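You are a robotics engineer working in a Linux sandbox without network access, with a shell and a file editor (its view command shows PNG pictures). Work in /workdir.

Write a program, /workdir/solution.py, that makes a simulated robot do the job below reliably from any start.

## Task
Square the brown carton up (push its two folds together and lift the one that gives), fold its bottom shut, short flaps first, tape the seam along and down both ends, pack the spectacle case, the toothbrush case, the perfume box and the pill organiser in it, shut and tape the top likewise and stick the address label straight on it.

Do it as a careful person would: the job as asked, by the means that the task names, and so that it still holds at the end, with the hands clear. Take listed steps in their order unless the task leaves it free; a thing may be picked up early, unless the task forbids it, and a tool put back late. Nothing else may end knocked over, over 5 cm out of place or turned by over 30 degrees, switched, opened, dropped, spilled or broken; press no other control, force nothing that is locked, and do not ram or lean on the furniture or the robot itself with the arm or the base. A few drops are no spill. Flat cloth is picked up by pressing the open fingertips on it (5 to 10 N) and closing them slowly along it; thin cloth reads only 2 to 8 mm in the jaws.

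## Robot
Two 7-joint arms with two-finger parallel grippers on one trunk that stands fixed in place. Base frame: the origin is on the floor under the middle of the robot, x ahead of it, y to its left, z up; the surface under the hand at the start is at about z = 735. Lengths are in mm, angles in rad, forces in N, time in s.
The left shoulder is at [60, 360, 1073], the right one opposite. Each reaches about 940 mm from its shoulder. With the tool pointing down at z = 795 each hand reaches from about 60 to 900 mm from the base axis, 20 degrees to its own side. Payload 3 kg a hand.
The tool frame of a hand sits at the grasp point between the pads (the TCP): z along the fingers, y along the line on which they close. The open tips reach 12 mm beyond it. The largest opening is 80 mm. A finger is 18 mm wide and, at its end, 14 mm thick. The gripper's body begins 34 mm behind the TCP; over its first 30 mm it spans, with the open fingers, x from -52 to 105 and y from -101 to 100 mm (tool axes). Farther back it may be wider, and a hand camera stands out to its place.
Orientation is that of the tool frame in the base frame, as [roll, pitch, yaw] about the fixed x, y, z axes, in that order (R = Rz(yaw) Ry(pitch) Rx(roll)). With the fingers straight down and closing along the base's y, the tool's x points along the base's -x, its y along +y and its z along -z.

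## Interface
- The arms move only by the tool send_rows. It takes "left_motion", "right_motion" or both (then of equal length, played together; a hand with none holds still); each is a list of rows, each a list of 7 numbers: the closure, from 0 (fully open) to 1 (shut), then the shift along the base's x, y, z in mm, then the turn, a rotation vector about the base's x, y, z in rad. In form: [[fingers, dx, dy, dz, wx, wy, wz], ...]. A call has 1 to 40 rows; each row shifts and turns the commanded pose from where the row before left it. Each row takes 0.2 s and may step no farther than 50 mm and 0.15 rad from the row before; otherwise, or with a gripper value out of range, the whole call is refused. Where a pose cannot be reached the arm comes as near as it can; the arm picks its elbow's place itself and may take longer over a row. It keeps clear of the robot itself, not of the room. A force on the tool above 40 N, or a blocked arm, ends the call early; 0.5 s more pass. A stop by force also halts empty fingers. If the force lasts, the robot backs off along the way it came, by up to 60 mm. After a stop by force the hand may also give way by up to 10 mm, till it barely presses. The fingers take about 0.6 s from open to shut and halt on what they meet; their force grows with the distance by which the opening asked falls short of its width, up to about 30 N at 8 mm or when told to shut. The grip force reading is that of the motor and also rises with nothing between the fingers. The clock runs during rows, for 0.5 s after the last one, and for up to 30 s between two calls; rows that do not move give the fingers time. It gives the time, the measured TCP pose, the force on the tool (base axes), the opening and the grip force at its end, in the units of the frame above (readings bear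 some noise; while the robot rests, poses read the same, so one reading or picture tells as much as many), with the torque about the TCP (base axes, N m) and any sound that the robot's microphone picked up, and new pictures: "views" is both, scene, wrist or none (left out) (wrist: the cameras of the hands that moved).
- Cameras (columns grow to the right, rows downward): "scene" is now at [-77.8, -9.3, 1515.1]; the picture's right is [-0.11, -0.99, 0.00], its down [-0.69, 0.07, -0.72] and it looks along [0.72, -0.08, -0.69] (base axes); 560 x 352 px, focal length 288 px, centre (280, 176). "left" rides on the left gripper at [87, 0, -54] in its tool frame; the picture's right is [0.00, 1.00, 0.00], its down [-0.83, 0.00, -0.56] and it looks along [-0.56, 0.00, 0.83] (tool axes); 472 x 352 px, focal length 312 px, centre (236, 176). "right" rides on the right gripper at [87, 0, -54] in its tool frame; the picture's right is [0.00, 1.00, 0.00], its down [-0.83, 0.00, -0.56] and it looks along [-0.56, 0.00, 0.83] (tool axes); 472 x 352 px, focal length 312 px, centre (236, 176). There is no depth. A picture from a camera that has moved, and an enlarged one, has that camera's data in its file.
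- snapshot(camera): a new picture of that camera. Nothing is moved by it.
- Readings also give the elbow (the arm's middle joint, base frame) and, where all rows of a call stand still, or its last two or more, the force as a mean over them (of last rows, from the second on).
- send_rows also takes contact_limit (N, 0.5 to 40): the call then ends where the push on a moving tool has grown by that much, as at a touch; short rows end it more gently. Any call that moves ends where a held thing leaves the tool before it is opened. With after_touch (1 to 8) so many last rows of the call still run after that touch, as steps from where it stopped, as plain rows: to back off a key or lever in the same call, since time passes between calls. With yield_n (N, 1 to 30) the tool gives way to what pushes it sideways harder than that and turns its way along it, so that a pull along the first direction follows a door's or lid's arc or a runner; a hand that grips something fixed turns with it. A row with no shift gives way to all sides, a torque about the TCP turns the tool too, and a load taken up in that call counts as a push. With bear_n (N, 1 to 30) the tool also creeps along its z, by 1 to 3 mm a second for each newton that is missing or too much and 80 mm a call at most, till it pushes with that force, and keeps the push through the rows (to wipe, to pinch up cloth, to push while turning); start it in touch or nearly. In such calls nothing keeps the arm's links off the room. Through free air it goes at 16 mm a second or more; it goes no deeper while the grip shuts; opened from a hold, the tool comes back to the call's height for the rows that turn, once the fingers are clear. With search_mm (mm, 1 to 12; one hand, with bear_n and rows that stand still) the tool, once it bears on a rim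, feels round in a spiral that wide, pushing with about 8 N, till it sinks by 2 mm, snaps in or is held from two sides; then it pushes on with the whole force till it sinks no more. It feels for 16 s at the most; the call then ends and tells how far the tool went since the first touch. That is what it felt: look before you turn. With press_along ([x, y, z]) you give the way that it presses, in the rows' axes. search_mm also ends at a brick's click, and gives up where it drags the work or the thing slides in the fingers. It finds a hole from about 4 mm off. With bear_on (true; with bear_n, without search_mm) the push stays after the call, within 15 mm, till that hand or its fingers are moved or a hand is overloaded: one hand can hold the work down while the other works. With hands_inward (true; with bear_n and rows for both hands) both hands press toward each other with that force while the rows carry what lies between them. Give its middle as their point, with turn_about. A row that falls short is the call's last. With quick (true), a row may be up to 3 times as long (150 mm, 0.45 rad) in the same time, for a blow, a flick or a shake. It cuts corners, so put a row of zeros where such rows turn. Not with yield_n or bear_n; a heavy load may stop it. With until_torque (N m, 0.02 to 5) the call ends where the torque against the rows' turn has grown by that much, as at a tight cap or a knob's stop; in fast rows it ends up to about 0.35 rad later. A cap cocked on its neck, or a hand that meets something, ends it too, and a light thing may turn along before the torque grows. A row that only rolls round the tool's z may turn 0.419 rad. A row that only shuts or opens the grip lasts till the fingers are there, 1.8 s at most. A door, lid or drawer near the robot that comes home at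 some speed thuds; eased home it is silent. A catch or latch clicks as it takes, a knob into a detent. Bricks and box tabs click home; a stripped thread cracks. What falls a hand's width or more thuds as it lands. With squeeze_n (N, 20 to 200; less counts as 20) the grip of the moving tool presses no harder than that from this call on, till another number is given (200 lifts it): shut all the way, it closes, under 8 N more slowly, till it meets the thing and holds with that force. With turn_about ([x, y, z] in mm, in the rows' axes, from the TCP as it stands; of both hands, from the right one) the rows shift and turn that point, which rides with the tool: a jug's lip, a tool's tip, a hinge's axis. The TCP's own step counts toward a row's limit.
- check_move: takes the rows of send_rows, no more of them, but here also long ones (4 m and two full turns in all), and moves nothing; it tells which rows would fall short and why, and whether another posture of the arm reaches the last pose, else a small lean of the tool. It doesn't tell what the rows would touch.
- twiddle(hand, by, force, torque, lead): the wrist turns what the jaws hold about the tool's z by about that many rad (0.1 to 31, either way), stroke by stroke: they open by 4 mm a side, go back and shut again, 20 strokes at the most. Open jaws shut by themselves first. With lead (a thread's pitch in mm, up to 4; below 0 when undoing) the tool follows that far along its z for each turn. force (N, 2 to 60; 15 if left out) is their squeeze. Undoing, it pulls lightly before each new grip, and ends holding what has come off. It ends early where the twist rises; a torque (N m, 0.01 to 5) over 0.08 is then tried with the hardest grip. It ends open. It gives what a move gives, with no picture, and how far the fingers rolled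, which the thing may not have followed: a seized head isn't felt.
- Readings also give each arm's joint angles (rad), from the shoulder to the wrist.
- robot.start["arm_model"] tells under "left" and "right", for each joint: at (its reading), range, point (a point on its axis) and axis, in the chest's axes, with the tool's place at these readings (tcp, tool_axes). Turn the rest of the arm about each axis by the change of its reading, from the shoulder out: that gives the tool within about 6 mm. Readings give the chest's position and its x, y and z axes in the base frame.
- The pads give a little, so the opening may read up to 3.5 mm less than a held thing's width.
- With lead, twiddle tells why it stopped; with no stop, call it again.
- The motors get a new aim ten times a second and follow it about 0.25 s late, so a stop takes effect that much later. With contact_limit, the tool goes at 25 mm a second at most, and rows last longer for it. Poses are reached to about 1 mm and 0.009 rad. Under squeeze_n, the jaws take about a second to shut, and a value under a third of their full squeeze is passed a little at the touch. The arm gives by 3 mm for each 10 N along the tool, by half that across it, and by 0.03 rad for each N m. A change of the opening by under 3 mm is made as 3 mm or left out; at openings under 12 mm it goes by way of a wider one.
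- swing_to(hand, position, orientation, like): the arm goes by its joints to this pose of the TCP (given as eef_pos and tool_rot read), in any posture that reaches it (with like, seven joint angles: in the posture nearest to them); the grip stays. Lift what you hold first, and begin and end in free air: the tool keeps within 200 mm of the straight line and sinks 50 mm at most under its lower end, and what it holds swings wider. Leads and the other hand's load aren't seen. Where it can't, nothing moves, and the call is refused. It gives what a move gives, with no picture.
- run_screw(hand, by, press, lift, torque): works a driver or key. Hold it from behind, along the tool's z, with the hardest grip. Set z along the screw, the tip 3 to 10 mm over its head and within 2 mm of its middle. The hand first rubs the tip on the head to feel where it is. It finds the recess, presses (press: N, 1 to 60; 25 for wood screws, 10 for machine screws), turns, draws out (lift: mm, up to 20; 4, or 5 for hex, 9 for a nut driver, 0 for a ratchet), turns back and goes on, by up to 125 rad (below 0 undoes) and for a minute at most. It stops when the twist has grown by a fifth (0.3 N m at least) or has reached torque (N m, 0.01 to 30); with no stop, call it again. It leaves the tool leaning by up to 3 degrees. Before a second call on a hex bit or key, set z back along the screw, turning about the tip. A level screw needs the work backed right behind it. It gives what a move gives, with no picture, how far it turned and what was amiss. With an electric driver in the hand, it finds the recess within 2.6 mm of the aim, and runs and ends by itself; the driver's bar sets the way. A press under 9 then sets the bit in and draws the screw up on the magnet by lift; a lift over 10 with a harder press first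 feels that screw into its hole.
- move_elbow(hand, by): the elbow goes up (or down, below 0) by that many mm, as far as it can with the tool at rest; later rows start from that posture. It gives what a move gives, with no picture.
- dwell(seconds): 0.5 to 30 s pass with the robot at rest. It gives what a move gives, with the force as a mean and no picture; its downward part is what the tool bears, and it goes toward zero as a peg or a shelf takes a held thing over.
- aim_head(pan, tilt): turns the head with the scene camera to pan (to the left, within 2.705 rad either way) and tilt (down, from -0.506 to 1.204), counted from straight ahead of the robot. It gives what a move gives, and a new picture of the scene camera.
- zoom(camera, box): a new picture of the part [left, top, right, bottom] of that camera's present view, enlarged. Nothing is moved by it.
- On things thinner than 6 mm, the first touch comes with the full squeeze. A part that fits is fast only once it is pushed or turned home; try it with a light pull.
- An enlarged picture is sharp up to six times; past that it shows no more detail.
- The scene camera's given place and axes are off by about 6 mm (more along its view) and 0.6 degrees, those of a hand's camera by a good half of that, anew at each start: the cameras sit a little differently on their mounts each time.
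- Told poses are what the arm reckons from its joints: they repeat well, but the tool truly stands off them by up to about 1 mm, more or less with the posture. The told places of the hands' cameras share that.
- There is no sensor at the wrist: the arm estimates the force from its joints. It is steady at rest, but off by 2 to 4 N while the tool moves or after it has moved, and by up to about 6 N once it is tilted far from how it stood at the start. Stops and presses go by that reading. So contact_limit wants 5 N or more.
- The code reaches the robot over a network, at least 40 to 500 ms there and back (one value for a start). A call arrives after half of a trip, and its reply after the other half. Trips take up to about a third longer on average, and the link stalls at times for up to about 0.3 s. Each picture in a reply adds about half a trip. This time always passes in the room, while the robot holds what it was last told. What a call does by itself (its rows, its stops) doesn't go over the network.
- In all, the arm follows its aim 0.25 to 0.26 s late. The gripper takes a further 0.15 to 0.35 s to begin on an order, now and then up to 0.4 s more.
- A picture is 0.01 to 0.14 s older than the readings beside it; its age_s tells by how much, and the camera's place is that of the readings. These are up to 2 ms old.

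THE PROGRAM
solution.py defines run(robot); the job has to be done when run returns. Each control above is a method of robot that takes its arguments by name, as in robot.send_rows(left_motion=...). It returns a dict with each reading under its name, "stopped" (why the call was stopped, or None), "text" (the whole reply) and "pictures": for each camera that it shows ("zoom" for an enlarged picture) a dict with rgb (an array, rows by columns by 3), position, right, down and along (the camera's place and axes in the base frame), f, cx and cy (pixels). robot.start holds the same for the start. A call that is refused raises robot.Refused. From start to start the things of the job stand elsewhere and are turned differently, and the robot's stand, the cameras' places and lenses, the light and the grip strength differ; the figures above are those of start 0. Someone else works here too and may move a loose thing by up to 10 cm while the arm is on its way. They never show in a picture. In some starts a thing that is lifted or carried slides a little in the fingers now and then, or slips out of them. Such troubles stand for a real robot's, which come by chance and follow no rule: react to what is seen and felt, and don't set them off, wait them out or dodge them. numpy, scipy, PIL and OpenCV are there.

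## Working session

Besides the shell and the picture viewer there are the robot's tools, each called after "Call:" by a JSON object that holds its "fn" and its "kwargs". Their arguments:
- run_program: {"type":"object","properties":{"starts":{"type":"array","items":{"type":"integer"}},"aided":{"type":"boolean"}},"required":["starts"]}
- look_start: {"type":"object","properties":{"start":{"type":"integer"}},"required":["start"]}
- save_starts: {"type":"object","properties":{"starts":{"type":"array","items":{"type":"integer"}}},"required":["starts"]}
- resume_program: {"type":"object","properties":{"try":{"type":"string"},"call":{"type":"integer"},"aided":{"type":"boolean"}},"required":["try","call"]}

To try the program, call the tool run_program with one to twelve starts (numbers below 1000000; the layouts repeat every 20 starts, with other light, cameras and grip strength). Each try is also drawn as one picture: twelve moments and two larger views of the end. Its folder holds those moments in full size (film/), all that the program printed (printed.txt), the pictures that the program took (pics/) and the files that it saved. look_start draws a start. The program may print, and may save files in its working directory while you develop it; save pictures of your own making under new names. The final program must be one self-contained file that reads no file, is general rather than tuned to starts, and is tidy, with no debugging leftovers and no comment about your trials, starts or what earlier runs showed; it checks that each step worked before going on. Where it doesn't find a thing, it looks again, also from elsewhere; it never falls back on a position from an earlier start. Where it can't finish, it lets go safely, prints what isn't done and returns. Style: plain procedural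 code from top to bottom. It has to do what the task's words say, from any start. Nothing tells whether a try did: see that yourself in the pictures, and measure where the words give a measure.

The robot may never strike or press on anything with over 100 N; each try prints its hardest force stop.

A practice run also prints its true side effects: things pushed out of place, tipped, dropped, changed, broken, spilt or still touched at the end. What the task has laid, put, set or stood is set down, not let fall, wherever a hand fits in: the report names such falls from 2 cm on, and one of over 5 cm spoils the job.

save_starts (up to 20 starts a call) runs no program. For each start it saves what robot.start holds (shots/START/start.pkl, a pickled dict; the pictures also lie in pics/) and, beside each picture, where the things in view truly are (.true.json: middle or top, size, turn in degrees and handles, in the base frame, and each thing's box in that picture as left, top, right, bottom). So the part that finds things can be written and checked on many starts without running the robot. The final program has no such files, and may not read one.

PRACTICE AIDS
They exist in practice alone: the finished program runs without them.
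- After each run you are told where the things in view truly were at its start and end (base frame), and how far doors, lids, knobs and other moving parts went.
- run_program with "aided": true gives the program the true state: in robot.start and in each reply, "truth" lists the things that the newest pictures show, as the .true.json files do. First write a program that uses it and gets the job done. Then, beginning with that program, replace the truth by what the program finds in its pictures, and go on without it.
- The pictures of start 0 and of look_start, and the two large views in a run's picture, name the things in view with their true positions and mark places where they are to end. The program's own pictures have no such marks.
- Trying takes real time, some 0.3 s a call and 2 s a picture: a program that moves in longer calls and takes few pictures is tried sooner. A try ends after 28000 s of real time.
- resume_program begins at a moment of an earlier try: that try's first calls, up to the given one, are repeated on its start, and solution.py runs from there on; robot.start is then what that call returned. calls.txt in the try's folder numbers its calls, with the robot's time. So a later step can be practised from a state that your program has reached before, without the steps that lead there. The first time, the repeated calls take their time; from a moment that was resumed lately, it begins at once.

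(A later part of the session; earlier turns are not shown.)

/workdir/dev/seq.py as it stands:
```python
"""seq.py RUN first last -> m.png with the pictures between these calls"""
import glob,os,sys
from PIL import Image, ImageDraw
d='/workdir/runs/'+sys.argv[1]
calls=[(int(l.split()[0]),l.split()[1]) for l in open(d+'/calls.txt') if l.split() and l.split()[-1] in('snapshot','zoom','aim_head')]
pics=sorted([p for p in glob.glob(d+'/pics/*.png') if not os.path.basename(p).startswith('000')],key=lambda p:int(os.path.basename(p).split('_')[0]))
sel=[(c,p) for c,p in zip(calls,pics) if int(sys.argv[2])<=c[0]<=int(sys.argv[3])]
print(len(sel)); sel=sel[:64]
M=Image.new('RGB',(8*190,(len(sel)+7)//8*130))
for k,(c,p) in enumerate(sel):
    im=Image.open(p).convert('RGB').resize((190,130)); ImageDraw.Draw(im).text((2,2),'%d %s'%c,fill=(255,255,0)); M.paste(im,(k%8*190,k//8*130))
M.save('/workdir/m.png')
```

Call:
{"fn": "run_program", "kwargs": {"starts": [160,161,162,163,164,165,166,167,168,169,170,171]}}

```text
start 160: the program ran to its end; ended at 1016 s after 536 calls; force stops 0; side effects: none; picture: runs/164_start160/film.png
truly, at the start (base frame, mm): brown carton middle [703.0, -30.0, 737.0], turned -99.0 degrees; spectacle case middle [616.0, 215.0, 752.0], turned -89.0 degrees; brown carton inside top [659.0, -24.0, 823.0], turned -99.0 degrees; toothbrush case middle [669.0, -424.0, 748.0], turned -88.0 degrees; perfume box middle [706.0, 298.0, 753.0], turned -166.0 degrees; pill organiser middle [606.0, -430.0, 746.0], turned 81.0 degrees; address label middle [848.0, 165.0, 810.0], turned -89.0 degrees; brown carton back wall middle [678.0, -198.0, 747.0], turned to 178.0 degrees (shut 90.0, open 0.0); brown carton back bottom flap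 middle [585.0, -184.0, 747.0], turned to 0.0 degrees (shut 90.0, open 0.0); brown carton back top flap middle [770.0, -212.0, 747.0], turned to 0.0 degrees (shut 90.0, open 0.0); brown carton front bottom flap middle [610.0, -16.0, 737.0], turned to 0.0 degrees (shut 90.0, open 0.0); brown carton left bottom flap middle [619.0, 18.0, 744.0], turned to 0.0 degrees (shut 90.0, open 0.0); brown carton left wall middle [708.0, 4.0, 744.0], turned to 2.0 degrees (shut 90.0, open 0.0); brown carton front top flap middle [796.0, -44.0, 737.0], turned to 0.0 degrees (shut 90.0, open 0.0); brown carton left top flap middle [797.0, -9.0, 744.0], turned to 0.0 degrees (shut 90.0, open 0.0); label feeder middle [874.0, 165.0, 772.0], turned -89.0 degrees
truly, at the end (base frame, mm): brown carton middle [759.0, -48.0, 787.0], turned -53.0 degrees; address label middle [652.0, -127.0, 840.0], turned -143.0 degrees
truly, parts that move: brown carton back wall turns from 90 (shut) to 0 (open) degrees: 178 at the start, 77 to 178 on the way, 90.2 at the end; brown carton back bottom flap turns from 90 (shut) to 0 (open) degrees: 0 at the start, -0.3 to 90.3 on the way, 90 at the end; brown carton back top flap turns from 90 (shut) to 0 (open) degrees: 0 at the start, -71.4 to 90.3 on the way, 90.2 at the end; brown carton front bottom flap turns from 90 (shut) to 0 (open) degrees: 0 at the start, -0.9 to 90.3 on the way, 90 at the end; brown carton left bottom flap turns from 90 (shut) to 0 (open) degrees: 0 at the start, 0 to 98 on the way, 89.7 at the end; brown carton left wall turns from 90 (shut) to 0 (open) degrees: 2 at the start, 2 to 103 on the way, 89.8 at the end; brown carton front top flap turns from 90 (shut) to 0 (open) degrees: 0 at the start, -68.3 to 90.3 on the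 way, 90.2 at the end; brown carton left top flap turns from 90 (shut) to 0 (open) degrees: 0 at the start, 0 to 94.9 on the way, 89.9 at the end
The carton is packed, taped and labelled.

start 161: the program ran to its end; ended at 1042 s after 508 calls; force stops 0; side effects: none; picture: runs/164_start161/film.png
truly, at the start (base frame, mm): spectacle case middle [638.0, 292.0, 752.0], turned -79.0 degrees; brown carton inside top [645.0, 46.0, 823.0], turned -82.0 degrees; toothbrush case middle [706.0, -333.0, 748.0], turned -93.0 degrees; perfume box middle [745.0, 278.0, 753.0], turned 81.0 degrees; pill organiser middle [620.0, -339.0, 746.0], turned 113.0 degrees; address label middle [872.0, 321.0, 810.0], turned -108.0 degrees; brown carton back bottom flap middle [619.0, -129.0, 747.0], turned to 0.0 degrees (shut 90.0, open 0.0); brown carton back wall middle [712.0, -116.0, 747.0], turned to 178.0 degrees (shut 90.0, open 0.0); brown carton back top flap middle [805.0, -103.0, 747.0], turned to 0.0 degrees (shut 90.0, open 0.0); red tape gun middle [830.0, -394.0, 764.0], turned -89.0 degrees; brown carton front bottom flap middle [596.0, 39.0, 737.0], turned to 0.0 degrees (shut 90.0, open 0.0); brown carton left bottom flap middle [595.0, 74.0, 744.0], turned to 0.0 degrees (shut 90.0, open 0.0); brown carton left wall middle [684.0, 87.0, 744.0], turned to 2.0 degrees (shut 90.0, open 0.0); brown carton front top flap middle [782.0, 65.0, 737.0], turned to 0.0 degrees (shut 90.0, open 0.0)
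truly, at the end (base frame, mm): brown carton middle [756.0, 31.0, 787.0], turned -49.0 degrees; address label middle [657.0, -55.0, 840.0], turned -139.0 degrees
truly, parts that move: brown carton back bottom flap turns from 90 (shut) to 0 (open) degrees: 0 at the start, -0.4 to 90.3 on the way, 90 at the end; brown carton back wall turns from 90 (shut) to 0 (open) degrees: 178 at the start, 51.2 to 178 on the way, 90.1 at the end; brown carton back top flap turns from 90 (shut) to 0 (open) degrees: 0 at the start, -69.8 to 90.3 on the way, 90.2 at the end; brown carton front bottom flap turns from 90 (shut) to 0 (open) degrees: 0 at the start, -1.4 to 90.3 on the way, 90 at the end; brown carton left bottom flap turns from 90 (shut) to 0 (open) degrees: 0 at the start, 0 to 99.9 on the way, 89.7 at the end; brown carton left wall turns from 90 (shut) to 0 (open) degrees: 2 at the start, 2 to 128.8 on the way, 89.9 at the end; brown carton front top flap turns from 90 (shut) to 0 (open) degrees: 0 at the start, -69 to 90.3 on the way, 90.2 at the end; brown carton left top flap turns from 90 (shut) to 0 (open) degrees: 0 at the start, -0.4 to 95.3 on the way, 89.9 at the end
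The carton is packed, taped and labelled.

start 162: the program ran to its end; ended at 1043 s after 545 calls; force stops 0; side effects: none; picture: runs/164_start162/film.png
truly, at the start (base frame, mm): brown carton middle [698.0, 14.0, 737.0], turned -77.0 degrees; spectacle case middle [678.0, 262.0, 752.0], turned -82.0 degrees; brown carton inside top [655.0, 3.0, 823.0], turned -77.0 degrees; toothbrush case middle [794.0, -379.0, 748.0], turned -77.0 degrees; perfume box middle [797.0, 283.0, 753.0], turned 127.0 degrees; pill organiser middle [706.0, -405.0, 746.0], turned 109.0 degrees; address label middle [898.0, 250.0, 810.0], turned -89.0 degrees; brown carton left wall middle [690.0, 48.0, 744.0], turned to 2.0 degrees (shut 90.0, open 0.0); brown carton left bottom flap middle [603.0, 27.0, 744.0], turned to 0.0 degrees (shut 90.0, open 0.0); brown carton back bottom flap middle [646.0, -173.0, 747.0], turned to 0.0 degrees (shut 90.0, open 0.0); brown carton left top flap middle [778.0, 68.0, 744.0], turned to 0.0 degrees (shut 90.0, open 0.0); brown carton front bottom flap middle [607.0, -8.0, 737.0], turned to 0.0 degrees (shut 90.0, open 0.0); brown carton front top flap middle [790.0, 35.0, 737.0], turned to 0.0 degrees (shut 90.0, open 0.0); brown carton back wall middle [737.0, -152.0, 747.0], turned to 178.0 degrees (shut 90.0, open 0.0); label feeder middle [924.0, 250.0, 772.0], turned -89.0 degrees
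truly, at the end (base frame, mm): brown carton middle [758.0, -31.0, 787.0], turned -53.0 degrees; address label middle [651.0, -109.0, 840.0], turned -143.0 degrees
truly, parts that move: brown carton left wall turns from 90 (shut) to 0 (open) degrees: 2 at the start, 2 to 129.4 on the way, 89.8 at the end; brown carton left bottom flap turns from 90 (shut) to 0 (open) degrees: 0 at the start, 0 to 97.3 on the way, 89.7 at the end; brown carton back bottom flap turns from 90 (shut) to 0 (open) degrees: 0 at the start, -0.3 to 90.3 on the way, 90 at the end; brown carton left top flap turns from 90 (shut) to 0 (open) degrees: 0 at the start, 0 to 93.8 on the way, 89.9 at the end; brown carton front bottom flap turns from 90 (shut) to 0 (open) degrees: 0 at the start, -1.2 to 90.3 on the way, 90 at the end; brown carton front top flap turns from 90 (shut) to 0 (open) degrees: 0 at the start, -68 to 90.3 on the way, 90.2 at the end; brown carton back wall turns from 90 (shut) to 0 (open) degrees: 178 at the start, 50.6 to 178 on the way, 90.2 at the end; brown carton back top flap turns from 90 (shut) to 0 (open) degrees: 0 at the start, -69.8 to 90.3 on the way, 90.2 at the end
The carton is packed, taped and labelled.

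start 163: the program ran to its end; ended at 984 s after 512 calls; force stops 0; side effects: none; picture: runs/164_start163/film.png
truly, at the start (base frame, mm): brown carton middle [737.0, 53.0, 737.0], turned -90.0 degrees; spectacle case middle [622.0, 313.0, 752.0], turned -88.0 degrees; brown carton inside top [692.0, 53.0, 823.0], turned -90.0 degrees; toothbrush case middle [692.0, -372.0, 748.0], turned -92.0 degrees; perfume box middle [723.0, 221.0, 753.0], turned -14.0 degrees; pill organiser middle [617.0, -357.0, 746.0], turned -93.0 degrees; address label middle [837.0, 313.0, 810.0], turned -90.0 degrees; brown carton left bottom flap middle [647.0, 88.0, 744.0], turned to 0.0 degrees (shut 90.0, open 0.0); brown carton left wall middle [737.0, 88.0, 744.0], turned to 2.0 degrees (shut 90.0, open 0.0); brown carton front bottom flap middle [643.0, 53.0, 737.0], turned to 0.0 degrees (shut 90.0, open 0.0); brown carton back bottom flap middle [643.0, -117.0, 747.0], turned to 0.0 degrees (shut 90.0, open 0.0); label feeder middle [863.0, 313.0, 772.0], turned -90.0 degrees; brown carton left top flap middle [827.0, 88.0, 744.0], turned to 0.0 degrees (shut 90.0, open 0.0); brown carton back wall middle [737.0, -117.0, 747.0], turned to 178.0 degrees (shut 90.0, open 0.0); brown carton front top flap middle [831.0, 53.0, 737.0], turned to 0.0 degrees (shut 90.0, open 0.0)
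truly, at the end (base frame, mm): brown carton middle [755.0, 27.0, 787.0], turned -50.0 degrees; address label middle [654.0, -55.0, 840.0], turned -140.0 degrees
truly, parts that move: brown carton left bottom flap turns from 90 (shut) to 0 (open) degrees: 0 at the start, 0 to 98.3 on the way, 89.7 at the end; brown carton left wall turns from 90 (shut) to 0 (open) degrees: 2 at the start, 2 to 128.8 on the way, 89.9 at the end; brown carton front bottom flap turns from 90 (shut) to 0 (open) degrees: 0 at the start, -1.5 to 90.3 on the way, 90 at the end; brown carton back bottom flap turns from 90 (shut) to 0 (open) degrees: 0 at the start, -0.3 to 90.3 on the way, 90 at the end; brown carton left top flap turns from 90 (shut) to 0 (open) degrees: 0 at the start, -0.3 to 95.4 on the way, 89.9 at the end; brown carton back wall turns from 90 (shut) to 0 (open) degrees: 178 at the start, 51.2 to 178 on the way, 90.1 at the end; brown carton front top flap turns from 90 (shut) to 0 (open) degrees: 0 at the start, -68.4 to 90.3 on the way, 90.2 at the end; brown carton back top flap turns from 90 (shut) to 0 (open) degrees: 0 at the start, -69.4 to 90.3 on the way, 90.2 at the end
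The carton is packed, taped and labelled.

start 164: the program ran to its end; ended at 589 s after 338 calls; force stops 0; side effects: lp scent was dropped, not set down; perfume box was let fall 9 cm into its place; picture: runs/164_start164/film.png
truly, at the start (base frame, mm): brown carton middle [705.0, 61.0, 737.0], turned -91.0 degrees; spectacle case middle [610.0, 357.0, 752.0], turned -79.0 degrees; brown carton inside top [660.0, 62.0, 823.0], turned -91.0 degrees; toothbrush case middle [692.0, -372.0, 748.0], turned -92.0 degrees; perfume box middle [723.0, 288.0, 753.0], turned -150.0 degrees; pill organiser middle [628.0, -419.0, 746.0], turned -95.0 degrees; address label middle [882.0, 314.0, 810.0], turned -84.0 degrees; brown carton back bottom flap middle [607.0, -107.0, 747.0], turned to 0.0 degrees (shut 90.0, open 0.0); brown carton back wall middle [701.0, -109.0, 747.0], turned to 178.0 degrees (shut 90.0, open 0.0); brown carton front bottom flap middle [611.0, 63.0, 737.0], turned to 0.0 degrees (shut 90.0, open 0.0); brown carton left bottom flap middle [616.0, 98.0, 744.0], turned to 0.0 degrees (shut 90.0, open 0.0); brown carton back top flap middle [795.0, -111.0, 747.0], turned to 0.0 degrees (shut 90.0, open 0.0); brown carton left wall middle [706.0, 96.0, 744.0], turned to 2.0 degrees (shut 90.0, open 0.0); brown carton front top flap middle [799.0, 59.0, 737.0], turned to 0.0 degrees (shut 90.0, open 0.0); brown carton left top flap middle [796.0, 94.0, 744.0], turned to 0.0 degrees (shut 90.0, open 0.0); label feeder middle [908.0, 316.0, 772.0], turned -84.0 degrees
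truly, at the end (base frame, mm): brown carton middle [749.0, -60.0, 787.0], turned -121.0 degrees; spectacle case middle [704.0, -47.0, 759.0], turned -120.0 degrees; brown carton inside top [675.0, -15.0, 743.0], turned -121.0 degrees; toothbrush case middle [692.0, -372.0, 748.0], turned -92.0 degrees; perfume box middle [696.0, 169.0, 753.0], turned -121.0 degrees; pill organiser middle [628.0, -419.0, 746.0], turned -95.0 degrees; address label middle [882.0, 314.0, 810.0], turned -84.0 degrees
truly, parts that move: brown carton back bottom flap turns from 90 (shut) to 0 (open) degrees: 0 at the start, -0.5 to 90.3 on the way, 90.1 at the end; brown carton back wall turns from 90 (shut) to 0 (open) degrees: 178 at the start, 51 to 178 on the way, 90 at the end; brown carton front bottom flap turns from 90 (shut) to 0 (open) degrees: 0 at the start, -1.4 to 90.3 on the way, 90.1 at the end; brown carton left bottom flap turns from 90 (shut) to 0 (open) degrees: 0 at the start, 0 to 96.3 on the way, 89.9 at the end; brown carton back top flap turns from 90 (shut) to 0 (open) degrees: 0 at the start, -69.6 to 2.7 on the way, -60.2 at the end; brown carton left wall turns from 90 (shut) to 0 (open) degrees: 2 at the start, 2 to 129 on the way, 90 at the end; brown carton front top flap turns from 90 (shut) to 0 (open) degrees: 0 at the start, -71.5 to 1.4 on the way, -64.8 at the end; brown carton left top flap turns from 90 (shut) to 0 (open) degrees: 0 at the start, 0 to 2.3 on the way, 0.6 at the end
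Trying again, because a swing was stopped: stopped (left hand): the held thing left the tool; the commanded pose is now the measured one
Trying again, because a move was stopped: stopped in row 4 (left hand): the held thing left the tool; the commanded pose is now the measured one
Trying again, because something is in the way of the fingers
Stopping, because something is in the way of the fingers
Not done: pack the perfume box; pack the toothbrush case; pack the pill organiser; fold the top shut; tape the top; lay the label on; press the label down straight; put the tape gun back

start 165: the program ran to its end; ended at 1159 s after 557 calls; force stops 0; side effects: none; picture: runs/164_start165/film.png
truly, at the start (base frame, mm): spectacle case middle [626.0, 357.0, 752.0], turned -88.0 degrees; brown carton inside top [614.0, 57.0, 823.0], turned -89.0 degrees; toothbrush case middle [686.0, -412.0, 748.0], turned 80.0 degrees; perfume box middle [719.0, 303.0, 753.0], turned -91.0 degrees; pill organiser middle [605.0, -299.0, 746.0], turned -81.0 degrees; address label middle [820.0, 357.0, 810.0], turned -109.0 degrees; brown carton back bottom flap middle [569.0, -114.0, 747.0], turned to 0.0 degrees (shut 90.0, open 0.0); brown carton back wall middle [663.0, -111.0, 747.0], turned to 178.0 degrees (shut 90.0, open 0.0); brown carton back top flap middle [756.0, -109.0, 747.0], turned to 0.0 degrees (shut 90.0, open 0.0); brown carton front bottom flap middle [565.0, 56.0, 737.0], turned to 0.0 degrees (shut 90.0, open 0.0); brown carton left bottom flap middle [568.0, 92.0, 744.0], turned to 0.0 degrees (shut 90.0, open 0.0); brown carton left wall middle [658.0, 93.0, 744.0], turned to 2.0 degrees (shut 90.0, open 0.0); brown carton front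 top flap middle [753.0, 60.0, 737.0], turned to 0.0 degrees (shut 90.0, open 0.0); brown carton left top flap middle [748.0, 95.0, 744.0], turned to 0.0 degrees (shut 90.0, open 0.0)
truly, at the end (base frame, mm): brown carton middle [755.0, 22.0, 787.0], turned -51.0 degrees; address label middle [650.0, -63.0, 840.0], turned -142.0 degrees
truly, parts that move: brown carton back bottom flap turns from 90 (shut) to 0 (open) degrees: 0 at the start, -0.5 to 90.3 on the way, 90 at the end; brown carton back wall turns from 90 (shut) to 0 (open) degrees: 178 at the start, 51.2 to 178 on the way, 90.1 at the end; brown carton back top flap turns from 90 (shut) to 0 (open) degrees: 0 at the start, -69.4 to 90.3 on the way, 90.2 at the end; brown carton front bottom flap turns from 90 (shut) to 0 (open) degrees: 0 at the start, -1.4 to 90.3 on the way, 90 at the end; brown carton left bottom flap turns from 90 (shut) to 0 (open) degrees: 0 at the start, 0 to 98.6 on the way, 89.7 at the end; brown carton left wall turns from 90 (shut) to 0 (open) degrees: 2 at the start, 2 to 128.8 on the way, 89.9 at the end; brown carton front top flap turns from 90 (shut) to 0 (open) degrees: 0 at the start, -64.4 to 90.3 on the way, 90.2 at the end; brown carton left top flap turns from 90 (shut) to 0 (open) degrees: 0 at the start, -0.3 to 94.2 on the way, 89.9 at the end
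The carton is packed, taped and labelled.

start 166: the program ran to its end; ended at 1037 s after 532 calls; force stops 0; side effects: none; picture: runs/164_start166/film.png
truly, at the start (base frame, mm): brown carton middle [702.0, -13.0, 737.0], turned -76.0 degrees; spectacle case middle [710.0, 220.0, 752.0], turned -112.0 degrees; brown carton inside top [658.0, -24.0, 823.0], turned -76.0 degrees; toothbrush case middle [742.0, -467.0, 748.0], turned -99.0 degrees; perfume box middle [781.0, 355.0, 753.0], turned -163.0 degrees; pill organiser middle [658.0, -460.0, 746.0], turned 71.0 degrees; address label middle [888.0, 249.0, 810.0], turned -80.0 degrees; brown carton back bottom flap middle [652.0, -200.0, 747.0], turned to 0.0 degrees (shut 90.0, open 0.0); brown carton right bottom flap middle [664.0, -233.0, 740.0], turned to -0.0 degrees (shut 90.0, open 0.0); brown carton front bottom flap middle [611.0, -36.0, 737.0], turned to 0.0 degrees (shut 90.0, open 0.0); brown carton left bottom flap middle [606.0, -1.0, 744.0], turned to 0.0 degrees (shut 90.0, open 0.0); brown carton back wall middle [743.0, -178.0, 747.0], turned to 178.0 degrees (shut 90.0, open 0.0); brown carton left wall middle [693.0, 21.0, 744.0], turned to 2.0 degrees (shut 90.0, open 0.0); brown carton left top flap middle [780.0, 43.0, 744.0], turned to 0.0 degrees (shut 90.0, open 0.0); brown carton back top flap middle [834.0, -155.0, 747.0], turned to 0.0 degrees (shut 90.0, open 0.0); brown carton front top flap middle [793.0, 10.0, 737.0], turned to 0.0 degrees (shut 90.0, open 0.0)
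truly, at the end (base frame, mm): brown carton middle [759.0, -32.0, 787.0], turned -53.0 degrees; address label middle [652.0, -114.0, 840.0], turned -142.0 degrees
truly, parts that move: brown carton back bottom flap turns from 90 (shut) to 0 (open) degrees: 0 at the start, -0.5 to 90.3 on the way, 90 at the end; brown carton right bottom flap turns from 90 (shut) to 0 (open) degrees: -0 at the start, -0 to 92.7 on the way, 89.7 at the end; brown carton front bottom flap turns from 90 (shut) to 0 (open) degrees: 0 at the start, -1 to 90.3 on the way, 90 at the end; brown carton left bottom flap turns from 90 (shut) to 0 (open) degrees: 0 at the start, 0 to 100 on the way, 89.7 at the end; brown carton back wall turns from 90 (shut) to 0 (open) degrees: 178 at the start, 77.3 to 178 on the way, 90.2 at the end; brown carton left wall turns from 90 (shut) to 0 (open) degrees: 2 at the start, 2 to 102.7 on the way, 89.8 at the end; brown carton left top flap turns from 90 (shut) to 0 (open) degrees: 0 at the start, 0 to 95.7 on the way, 89.9 at the end; brown carton back top flap turns from 90 (shut) to 0 (open) degrees: 0 at the start, -70.2 to 90.3 on the way, 90.2 at the end
The carton is packed, taped and labelled.

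start 167: the program ran to its end; ended at 1194 s after 523 calls; force stops 0; side effects: none; picture: runs/164_start167/film.png
truly, at the start (base frame, mm): brown carton middle [737.0, -47.0, 737.0], turned -90.0 degrees; spectacle case middle [641.0, 293.0, 752.0], turned -9.0 degrees; brown carton inside top [692.0, -47.0, 823.0], turned -90.0 degrees; toothbrush case middle [705.0, -534.0, 748.0], turned -80.0 degrees; perfume box middle [734.0, 127.0, 753.0], turned 114.0 degrees; pill organiser middle [622.0, -515.0, 746.0], turned -107.0 degrees; address label middle [837.0, 213.0, 810.0], turned -90.0 degrees; brown carton back bottom flap middle [643.0, -217.0, 747.0], turned to 0.0 degrees (shut 90.0, open 0.0); brown carton left bottom flap middle [647.0, -12.0, 744.0], turned to 0.0 degrees (shut 90.0, open 0.0); brown carton right bottom flap middle [647.0, -252.0, 740.0], turned to -0.0 degrees (shut 90.0, open 0.0); brown carton front bottom flap middle [643.0, -47.0, 737.0], turned to 0.0 degrees (shut 90.0, open 0.0); brown carton left wall middle [737.0, -12.0, 744.0], turned to 2.0 degrees (shut 90.0, open 0.0); brown carton back wall middle [737.0, -217.0, 747.0], turned to 178.0 degrees (shut 90.0, open 0.0); label feeder middle [863.0, 213.0, 772.0], turned -90.0 degrees
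truly, at the end (base frame, mm): brown carton middle [757.0, -45.0, 787.0], turned -53.0 degrees; address label middle [652.0, -122.0, 840.0], turned -143.0 degrees
truly, parts that move: brown carton back bottom flap turns from 90 (shut) to 0 (open) degrees: 0 at the start, -1 to 90.3 on the way, 90 at the end; brown carton left bottom flap turns from 90 (shut) to 0 (open) degrees: 0 at the start, 0 to 97.4 on the way, 89.7 at the end; brown carton right bottom flap turns from 90 (shut) to 0 (open) degrees: -0 at the start, -0 to 94 on the way, 89.7 at the end; brown carton front bottom flap turns from 90 (shut) to 0 (open) degrees: 0 at the start, -1.4 to 90.3 on the way, 90 at the end; brown carton left wall turns from 90 (shut) to 0 (open) degrees: 2 at the start, 2 to 102.8 on the way, 89.9 at the end; brown carton back wall turns from 90 (shut) to 0 (open) degrees: 178 at the start, 77.2 to 178 on the way, 90.1 at the end; brown carton left top flap turns from 90 (shut) to 0 (open) degrees: 0 at the start, 0 to 96 on the way, 89.9 at the end; brown carton front top flap turns from 90 (shut) to 0 (open) degrees: 0 at the start, -69.6 to 90.3 on the way, 90.2 at the end
The carton is packed, taped and labelled.

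start 168: the program ran to its end; ended at 1116 s after 572 calls; force stops 0; side effects: none; picture: runs/164_start168/film.png
truly, at the start (base frame, mm): brown carton middle [750.0, -22.0, 737.0], turned -89.0 degrees; spectacle case middle [754.0, 335.0, 752.0], turned -20.0 degrees; brown carton inside top [706.0, -23.0, 823.0], turned -89.0 degrees; toothbrush case middle [756.0, -414.0, 748.0], turned -89.0 degrees; perfume box middle [745.0, 177.0, 753.0], turned -102.0 degrees; pill organiser middle [652.0, -378.0, 746.0], turned -102.0 degrees; address label middle [908.0, 299.0, 810.0], turned -73.0 degrees; brown carton back bottom flap middle [660.0, -194.0, 747.0], turned to 0.0 degrees (shut 90.0, open 0.0); brown carton back wall middle [754.0, -191.0, 747.0], turned to 178.0 degrees (shut 90.0, open 0.0); brown carton front bottom flap middle [656.0, -24.0, 737.0], turned to 0.0 degrees (shut 90.0, open 0.0); brown carton left bottom flap middle [659.0, 11.0, 744.0], turned to 0.0 degrees (shut 90.0, open 0.0); brown carton back top flap middle [848.0, -189.0, 747.0], turned to 0.0 degrees (shut 90.0, open 0.0); brown carton left wall middle [749.0, 13.0, 744.0], turned to 2.0 degrees (shut 90.0, open 0.0); brown carton front top flap middle [844.0, -19.0, 737.0], turned to 0.0 degrees (shut 90.0, open 0.0); brown carton left top flap middle [839.0, 16.0, 744.0], turned to 0.0 degrees (shut 90.0, open 0.0)
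truly, at the end (base frame, mm): brown carton middle [758.0, -32.0, 787.0], turned -53.0 degrees; address label middle [654.0, -113.0, 840.0], turned -143.0 degrees
truly, parts that move: brown carton back bottom flap turns from 90 (shut) to 0 (open) degrees: 0 at the start, -0.7 to 90.3 on the way, 90 at the end; brown carton back wall turns from 90 (shut) to 0 (open) degrees: 178 at the start, 49.6 to 178 on the way, 90.2 at the end; brown carton front bottom flap turns from 90 (shut) to 0 (open) degrees: 0 at the start, -1.3 to 90.3 on the way, 90 at the end; brown carton left bottom flap turns from 90 (shut) to 0 (open) degrees: 0 at the start, 0 to 97.5 on the way, 89.7 at the end; brown carton back top flap turns from 90 (shut) to 0 (open) degrees: 0 at the start, -69.6 to 90.3 on the way, 90.2 at the end; brown carton left wall turns from 90 (shut) to 0 (open) degrees: 2 at the start, 2 to 130.4 on the way, 89.8 at the end; brown carton front top flap turns from 90 (shut) to 0 (open) degrees: 0 at the start, -68.9 to 90.3 on the way, 90.2 at the end; brown carton left top flap turns from 90 (shut) to 0 (open) degrees: 0 at the start, 0 to 94.5 on the way, 89.9 at the end
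Trying again, because a move was stopped: stopped in row 5 (left hand): the held thing left the tool; the commanded pose is now the measured one
The carton is packed, taped and labelled.

start 169: the program ran to its end; ended at 1060 s after 488 calls; force stops 0; side effects: none; picture: runs/164_start169/film.png
truly, at the start (base frame, mm): brown carton middle [737.0, 53.0, 737.0], turned -90.0 degrees; spectacle case middle [595.0, 297.0, 752.0], turned -89.0 degrees; brown carton inside top [692.0, 53.0, 823.0], turned -90.0 degrees; toothbrush case middle [692.0, -372.0, 748.0], turned -92.0 degrees; perfume box middle [735.0, 301.0, 753.0], turned 102.0 degrees; pill organiser middle [617.0, -357.0, 746.0], turned -93.0 degrees; address label middle [837.0, 313.0, 810.0], turned -90.0 degrees; brown carton back bottom flap middle [643.0, -117.0, 747.0], turned to 0.0 degrees (shut 90.0, open 0.0); brown carton back wall middle [737.0, -117.0, 747.0], turned to 178.0 degrees (shut 90.0, open 0.0); brown carton back top flap middle [831.0, -117.0, 747.0], turned to 0.0 degrees (shut 90.0, open 0.0); brown carton left bottom flap middle [647.0, 88.0, 744.0], turned to 0.0 degrees (shut 90.0, open 0.0); brown carton front bottom flap middle [643.0, 53.0, 737.0], turned to 0.0 degrees (shut 90.0, open 0.0); label feeder middle [863.0, 313.0, 772.0], turned -90.0 degrees; red tape gun middle [846.0, -396.0, 764.0], turned -80.0 degrees; brown carton left wall middle [737.0, 88.0, 744.0], turned to 2.0 degrees (shut 90.0, open 0.0); brown carton front top flap middle [831.0, 53.0, 737.0], turned to 0.0 degrees (shut 90.0, open 0.0)
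truly, at the end (base frame, mm): brown carton middle [759.0, 33.0, 787.0], turned -50.0 degrees; address label middle [657.0, -50.0, 840.0], turned -139.0 degrees
truly, parts that move: brown carton back bottom flap turns from 90 (shut) to 0 (open) degrees: 0 at the start, -1.4 to 90.3 on the way, 90 at the end; brown carton back wall turns from 90 (shut) to 0 (open) degrees: 178 at the start, 51.1 to 178 on the way, 90 at the end; brown carton back top flap turns from 90 (shut) to 0 (open) degrees: 0 at the start, -69.6 to 90.3 on the way, 90.2 at the end; brown carton left bottom flap turns from 90 (shut) to 0 (open) degrees: 0 at the start, 0 to 97.2 on the way, 89.7 at the end; brown carton front bottom flap turns from 90 (shut) to 0 (open) degrees: 0 at the start, -1.4 to 90.3 on the way, 90 at the end; brown carton left wall turns from 90 (shut) to 0 (open) degrees: 2 at the start, 2 to 128.9 on the way, 90 at the end; brown carton front top flap turns from 90 (shut) to 0 (open) degrees: 0 at the start, -69.3 to 90.3 on the way, 90.2 at the end; brown carton left top flap turns from 90 (shut) to 0 (open) degrees: 0 at the start, -0.5 to 94.2 on the way, 89.9 at the end
The carton is packed, taped and labelled.

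start 170: the program ran to its end; ended at 1113 s after 580 calls; force stops 0; side effects: lp pills on the floor; picture: runs/164_start170/film.png
truly, at the start (base frame, mm): brown carton middle [691.0, -17.0, 737.0], turned -85.0 degrees; spectacle case middle [685.0, 354.0, 752.0], turned 160.0 degrees; brown carton inside top [647.0, -21.0, 823.0], turned -85.0 degrees; toothbrush case middle [740.0, -427.0, 748.0], turned -84.0 degrees; perfume box middle [740.0, 189.0, 753.0], turned 49.0 degrees; pill organiser middle [671.0, -442.0, 746.0], turned -92.0 degrees; address label middle [901.0, 306.0, 810.0], turned -96.0 degrees; brown carton back bottom flap middle [611.0, -194.0, 747.0], turned to 0.0 degrees (shut 90.0, open 0.0); brown carton left bottom flap middle [598.0, 10.0, 744.0], turned to 0.0 degrees (shut 90.0, open 0.0); brown carton left wall middle [688.0, 18.0, 744.0], turned to 2.0 degrees (shut 90.0, open 0.0); brown carton back wall middle [705.0, -187.0, 747.0], turned to 178.0 degrees (shut 90.0, open 0.0); brown carton front bottom flap middle [597.0, -25.0, 737.0], turned to 0.0 degrees (shut 90.0, open 0.0); brown carton left top flap middle [778.0, 25.0, 744.0], turned to 0.0 degrees (shut 90.0, open 0.0); brown carton back top flap middle [798.0, -179.0, 747.0], turned to 0.0 degrees (shut 90.0, open 0.0); brown carton front top flap middle [784.0, -10.0, 737.0], turned to 0.0 degrees (shut 90.0, open 0.0); label feeder middle [927.0, 304.0, 772.0], turned -96.0 degrees
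truly, at the end (base frame, mm): brown carton middle [745.0, -70.0, 787.0], turned -123.0 degrees; spectacle case middle [702.0, -53.0, 759.0], turned 57.0 degrees; brown carton inside top [672.0, -23.0, 743.0], turned -123.0 degrees; toothbrush case middle [710.0, -36.0, 789.0], turned 57.0 degrees; perfume box middle [635.0, 10.0, 759.0], turned -125.0 degrees; pill organiser middle [479.0, -405.0, 11.0], turned -177.0 degrees; address label middle [901.0, 306.0, 810.0], turned -96.0 degrees
truly, parts that move: brown carton back bottom flap turns from 90 (shut) to 0 (open) degrees: 0 at the start, -2.6 to 90.3 on the way, 90.1 at the end; brown carton left bottom flap turns from 90 (shut) to 0 (open) degrees: 0 at the start, 0 to 98 on the way, 89.9 at the end; brown carton left wall turns from 90 (shut) to 0 (open) degrees: 2 at the start, 2 to 128.9 on the way, 89.8 at the end; brown carton back wall turns from 90 (shut) to 0 (open) degrees: 178 at the start, 51.1 to 178 on the way, 90.2 at the end; brown carton front bottom flap turns from 90 (shut) to 0 (open) degrees: 0 at the start, -0.7 to 90.3 on the way, 90.1 at the end; brown carton left top flap turns from 90 (shut) to 0 (open) degrees: 0 at the start, 0 to 0 on the way, 0 at the end; brown carton back top flap turns from 90 (shut) to 0 (open) degrees: 0 at the start, -70.8 to 2.6 on the way, -62.2 at the end; brown carton front top flap turns from 90 (shut) to 0 (open) degrees: 0 at the start, -70.8 to 1.4 on the way, -63.5 at the end
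Trying again, because a move was stopped: stopped in row 5 (right hand): the held thing left the tool; the commanded pose is now the measured one
Trying again, because a move was stopped: stopped in row 5 (right hand): the held thing left the tool; the commanded pose is now the measured one
Trying again, because the fingers find no room at the toothbrush case
Trying again, because a move was stopped: stopped in row 5 (right hand): the held thing left the tool; the commanded pose is now the measured one
Trying again, because the pill organiser is not to be seen
Trying again, because the pill organiser is not to be seen
Trying again, because the pill organiser is not to be seen
Stopping, because the pill organiser is not to be seen
Not done: pack the pill organiser; fold the top shut; tape the top; lay the label on; press the label down straight; put the tape gun back

start 171: the program ran to its end; ended at 1036 s after 520 calls; force stops 0; side effects: none; picture: runs/164_start171/film.png
truly, at the start (base frame, mm): brown carton middle [681.0, 51.0, 737.0], turned -87.0 degrees; spectacle case middle [734.0, 364.0, 752.0], turned 178.0 degrees; brown carton inside top [637.0, 49.0, 823.0], turned -87.0 degrees; toothbrush case middle [699.0, -358.0, 748.0], turned -94.0 degrees; perfume box middle [700.0, 249.0, 753.0], turned -137.0 degrees; pill organiser middle [641.0, -369.0, 746.0], turned -93.0 degrees; address label middle [870.0, 265.0, 810.0], turned -78.0 degrees; brown carton back bottom flap middle [597.0, -124.0, 747.0], turned to 0.0 degrees (shut 90.0, open 0.0); brown carton left bottom flap middle [589.0, 81.0, 744.0], turned to 0.0 degrees (shut 90.0, open 0.0); brown carton back wall middle [691.0, -118.0, 747.0], turned to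 178.0 degrees (shut 90.0, open 0.0); brown carton front bottom flap middle [588.0, 46.0, 737.0], turned to 0.0 degrees (shut 90.0, open 0.0); brown carton left wall middle [679.0, 86.0, 744.0], turned to 2.0 degrees (shut 90.0, open 0.0); brown carton left top flap middle [769.0, 92.0, 744.0], turned to 0.0 degrees (shut 90.0, open 0.0); brown carton back top flap middle [785.0, -113.0, 747.0], turned to 0.0 degrees (shut 90.0, open 0.0)
truly, at the end (base frame, mm): brown carton middle [755.0, 31.0, 787.0], turned -49.0 degrees; address label middle [658.0, -58.0, 840.0], turned -138.0 degrees
truly, parts that move: brown carton back bottom flap turns from 90 (shut) to 0 (open) degrees: 0 at the start, -0.6 to 90.3 on the way, 90 at the end; brown carton left bottom flap turns from 90 (shut) to 0 (open) degrees: 0 at the start, 0 to 98.3 on the way, 89.7 at the end; brown carton back wall turns from 90 (shut) to 0 (open) degrees: 178 at the start, 51.1 to 178 on the way, 90.2 at the end; brown carton front bottom flap turns from 90 (shut) to 0 (open) degrees: 0 at the start, -1 to 90.3 on the way, 90 at the end; brown carton left wall turns from 90 (shut) to 0 (open) degrees: 2 at the start, 2 to 128.9 on the way, 89.8 at the end; brown carton left top flap turns from 90 (shut) to 0 (open) degrees: 0 at the start, 0 to 95.7 on the way, 89.9 at the end; brown carton back top flap turns from 90 (shut) to 0 (open) degrees: 0 at the start, -71.3 to 90.3 on the way, 90.2 at the end; brown carton front top flap turns from 90 (shut) to 0 (open) degrees: 0 at the start, -67.8 to 90.3 on the way, 90.2 at the end
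The carton is packed, taped and labelled.
```

```bash
cd /workdir && python3 dev/seq.py 164_start170 250 520; cp m.png /tmp/m170.png; python3 dev/seq.py 164_start164 245 340
```

```text
77
41
```

View /tmp/m170.png

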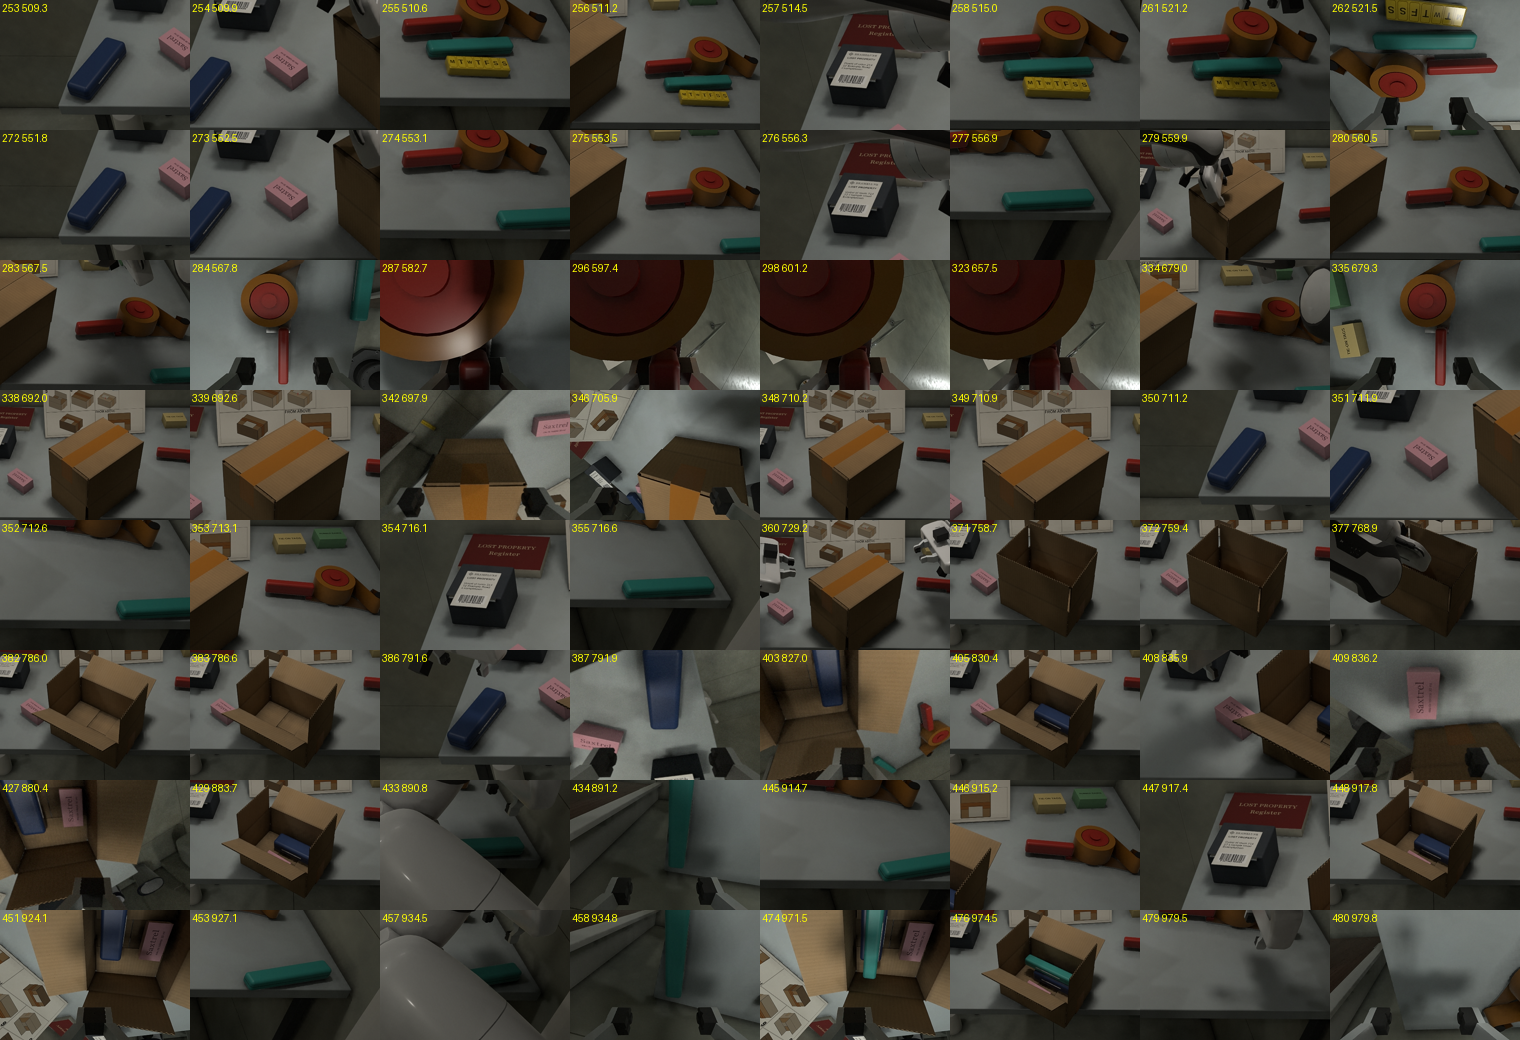

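View /workdir/m.png

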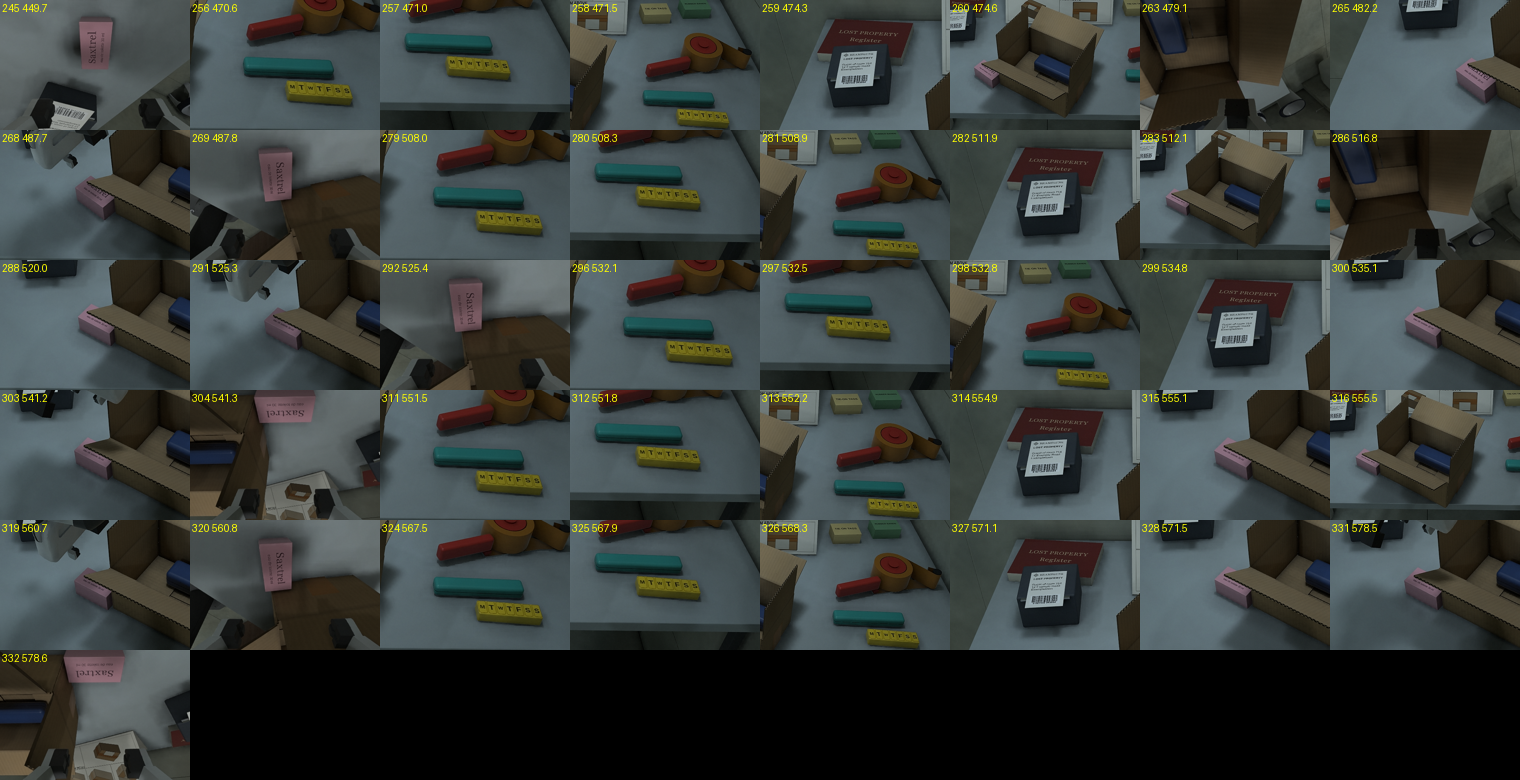

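```bash
cd /workdir && grep -h "left the tool" runs/1[2-6]*/printed.txt | sed 's/Trying again, because //; s/: the held.*//' | sort | uniq -c | sort -rn; echo; for d in runs/14[0-9]* runs/15[0-8]* runs/164*; do n=$(grep -c "left the tool" $d/printed.txt); c=$(wc -l < $d/calls.txt); if [ $c -gt 330 ]; then echo -n "$n "; fi; done; echo; grep -h -v "left the tool\|is packed" runs/148*/printed.txt runs/158*/printed.txt runs/164*/printed.txt | cut -c1-110 | sort | uniq -c | sort -rn | head -30; grep -n "def dragging_routes" -A22 src/e_routes.py; grep -n "def spreading_route" -A14 src/e_routes.py
```

```text
     12 a move was stopped: stopped in row 5 (right hand)
      6 a move was stopped: stopped in row 5 (left hand)
      5 a swing was stopped: stopped (right hand)
      5 a move was stopped: stopped in row 6 (right hand)
      3 a move was stopped: stopped in row 4 (right hand)
      2 a swing was stopped: stopped (left hand)
      2 a move was stopped: stopped in row 4 (left hand)
      2 a move was stopped: stopped in row 1 (right hand)
      1 Leaving the tape gun for later, because a swing was stopped: stopped (right hand)

0 0 0 0 0 2 0 0 0 0 2 1 0 0 1 0 0 0 2 1 0 0 0 0 0 0 0 0 2 3 0 0 0 0 0 0 0 0 0 0 0 2 0 0 0 1 0 3 0 
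      3 Trying again, because the wall leaves the right arm no room
      3 Trying again, because the pill organiser is not to be seen
      3 Trying again, because something was in the way of the fingers
      2 While letting go, the wall leaves the right arm no room
      1 Trying again, because the tape gun does not sit in the fingers as it should
      1 Trying again, because the fingers missed the spectacle case
      1 Trying again, because the fingers missed the pill organiser
      1 Trying again, because the fingers find no room at the toothbrush case
      1 Trying again, because the carton does not stand as it should
      1 Trying again, because something is in the way of the fingers
      1 Trying again, because a move was stopped: stopped in row 9 (left hand): the arm was blocked (hand on something
      1 Trying again, because a move was stopped: stopped in row 5 (right hand): the arm was blocked (forearm on somet
      1 Stopping, because the wall leaves the right arm no room
      1 Stopping, because the pill organiser is not to be seen
      1 Stopping, because the carton does not stand as it should
      1 Stopping, because something was in the way of the fingers
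      1 Stopping, because something is in the way of the fingers
      1 Not done: square the carton up; bend the short bottom flaps in; fold the bottom shut; tape the bottom; turn th
      1 Not done: put the tape gun back
      1 Not done: pack the toothbrush case; pack the pill organiser; fold the top shut; tape the top; lay the label on
      1 Not done: pack the pill organiser; fold the top shut; tape the top; lay the label on; press the label down str
      1 Not done: pack the perfume box; pack the toothbrush case; pack the pill organiser; fold the top shut; tape the
      1 Leaving the tape gun for later, because something was in the way of the fingers
87:def dragging_routes(place, shear, goal, upright):
88-    """Routes that pinch one of the two flaps that stand up and drag the carton to goal, clear of the table's edge."""
89-    routes = []
90-    spin = wrap(goal[2] - place[2])
91-    for side in (1, -1):
92-        def pinch(share, height, closure):
93-            x, y, yaw = place + share * vec(goal[0] - place[0], goal[1] - place[1], spin)
94-            inside = S['table'][0] + 118 - 2 * abs(yaw - 90) if 0 < share < 1 and not upright else 0
95-            u, w, at = carton_axes((max(x, inside), y, yaw), upright)
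96-            if upright:
97-                return at(side * (HALF_LONG + CARD / 2), 0, 60 + height), tool(-UP, w), closure
98-            return at(-side * HALF_WIDE * sin(shear), side * (HALF_WIDE * cos(shear) + CARD / 2), 67 + height), tool(-UP, u), closure
99-
100-        route = [pinch(0, 90, .4), pinch(0, 0, .4)] + [pinch(s, 0, 1) for s in np.linspace(0, 1, 9)] + [pinch(1, 0, .4), pinch(1, 90, .4)]
101-        routes += [route, other_way(route)]
102-    return routes
103-
104-
105-def closing_routes(place, upright, flaps):
106-    """The parts of both hands in shutting the upper flaps, which stand at these angles."""
107-    u, w, at = carton_axes(place, upright)
108-    far, near = flaps[0], flaps[2]
109-
221:def spreading_route(hand, place, upright):
222-    """One hand's part in bending a long flap far outward, so that it stays out of the way."""
223-    u, w, at = carton_axes(place, upright)
224-    out = w * np.sign(w[1]) * (1 if hand == 'left' else -1)
225-    near = out[0] < 0
226-
227-    def finger(angle):
228-        lean = np.interp(angle, [0, 60, 130], [30, 10, 10] if near else [0, -5, -5])
229-        point = at(0, 0, 0) + out * (HALF_WIDE - max(0, lean - angle) * .3) + np.interp(angle, [0, 60], [65, 55]) * (out * sin(angle) + UP * cos(angle))
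230-        return tip_at(point + (UP * sin(angle) - out * cos(angle)) * 9 * abs(cos(angle + lean)), -out * sin(lean) - UP * cos(lean), out, 1.)
231-
232-    return ([raised(finger(-10), 90 * UP + out * 80 * near), raised(finger(-10), 45 * UP)]
233-            + [finger(a) for a in (-10, 15, 30, 45, 60, 75, 90, 110, 130, 110, 90, 60)] + [raised(finger(60), 120 * UP)])
234-
235-
```

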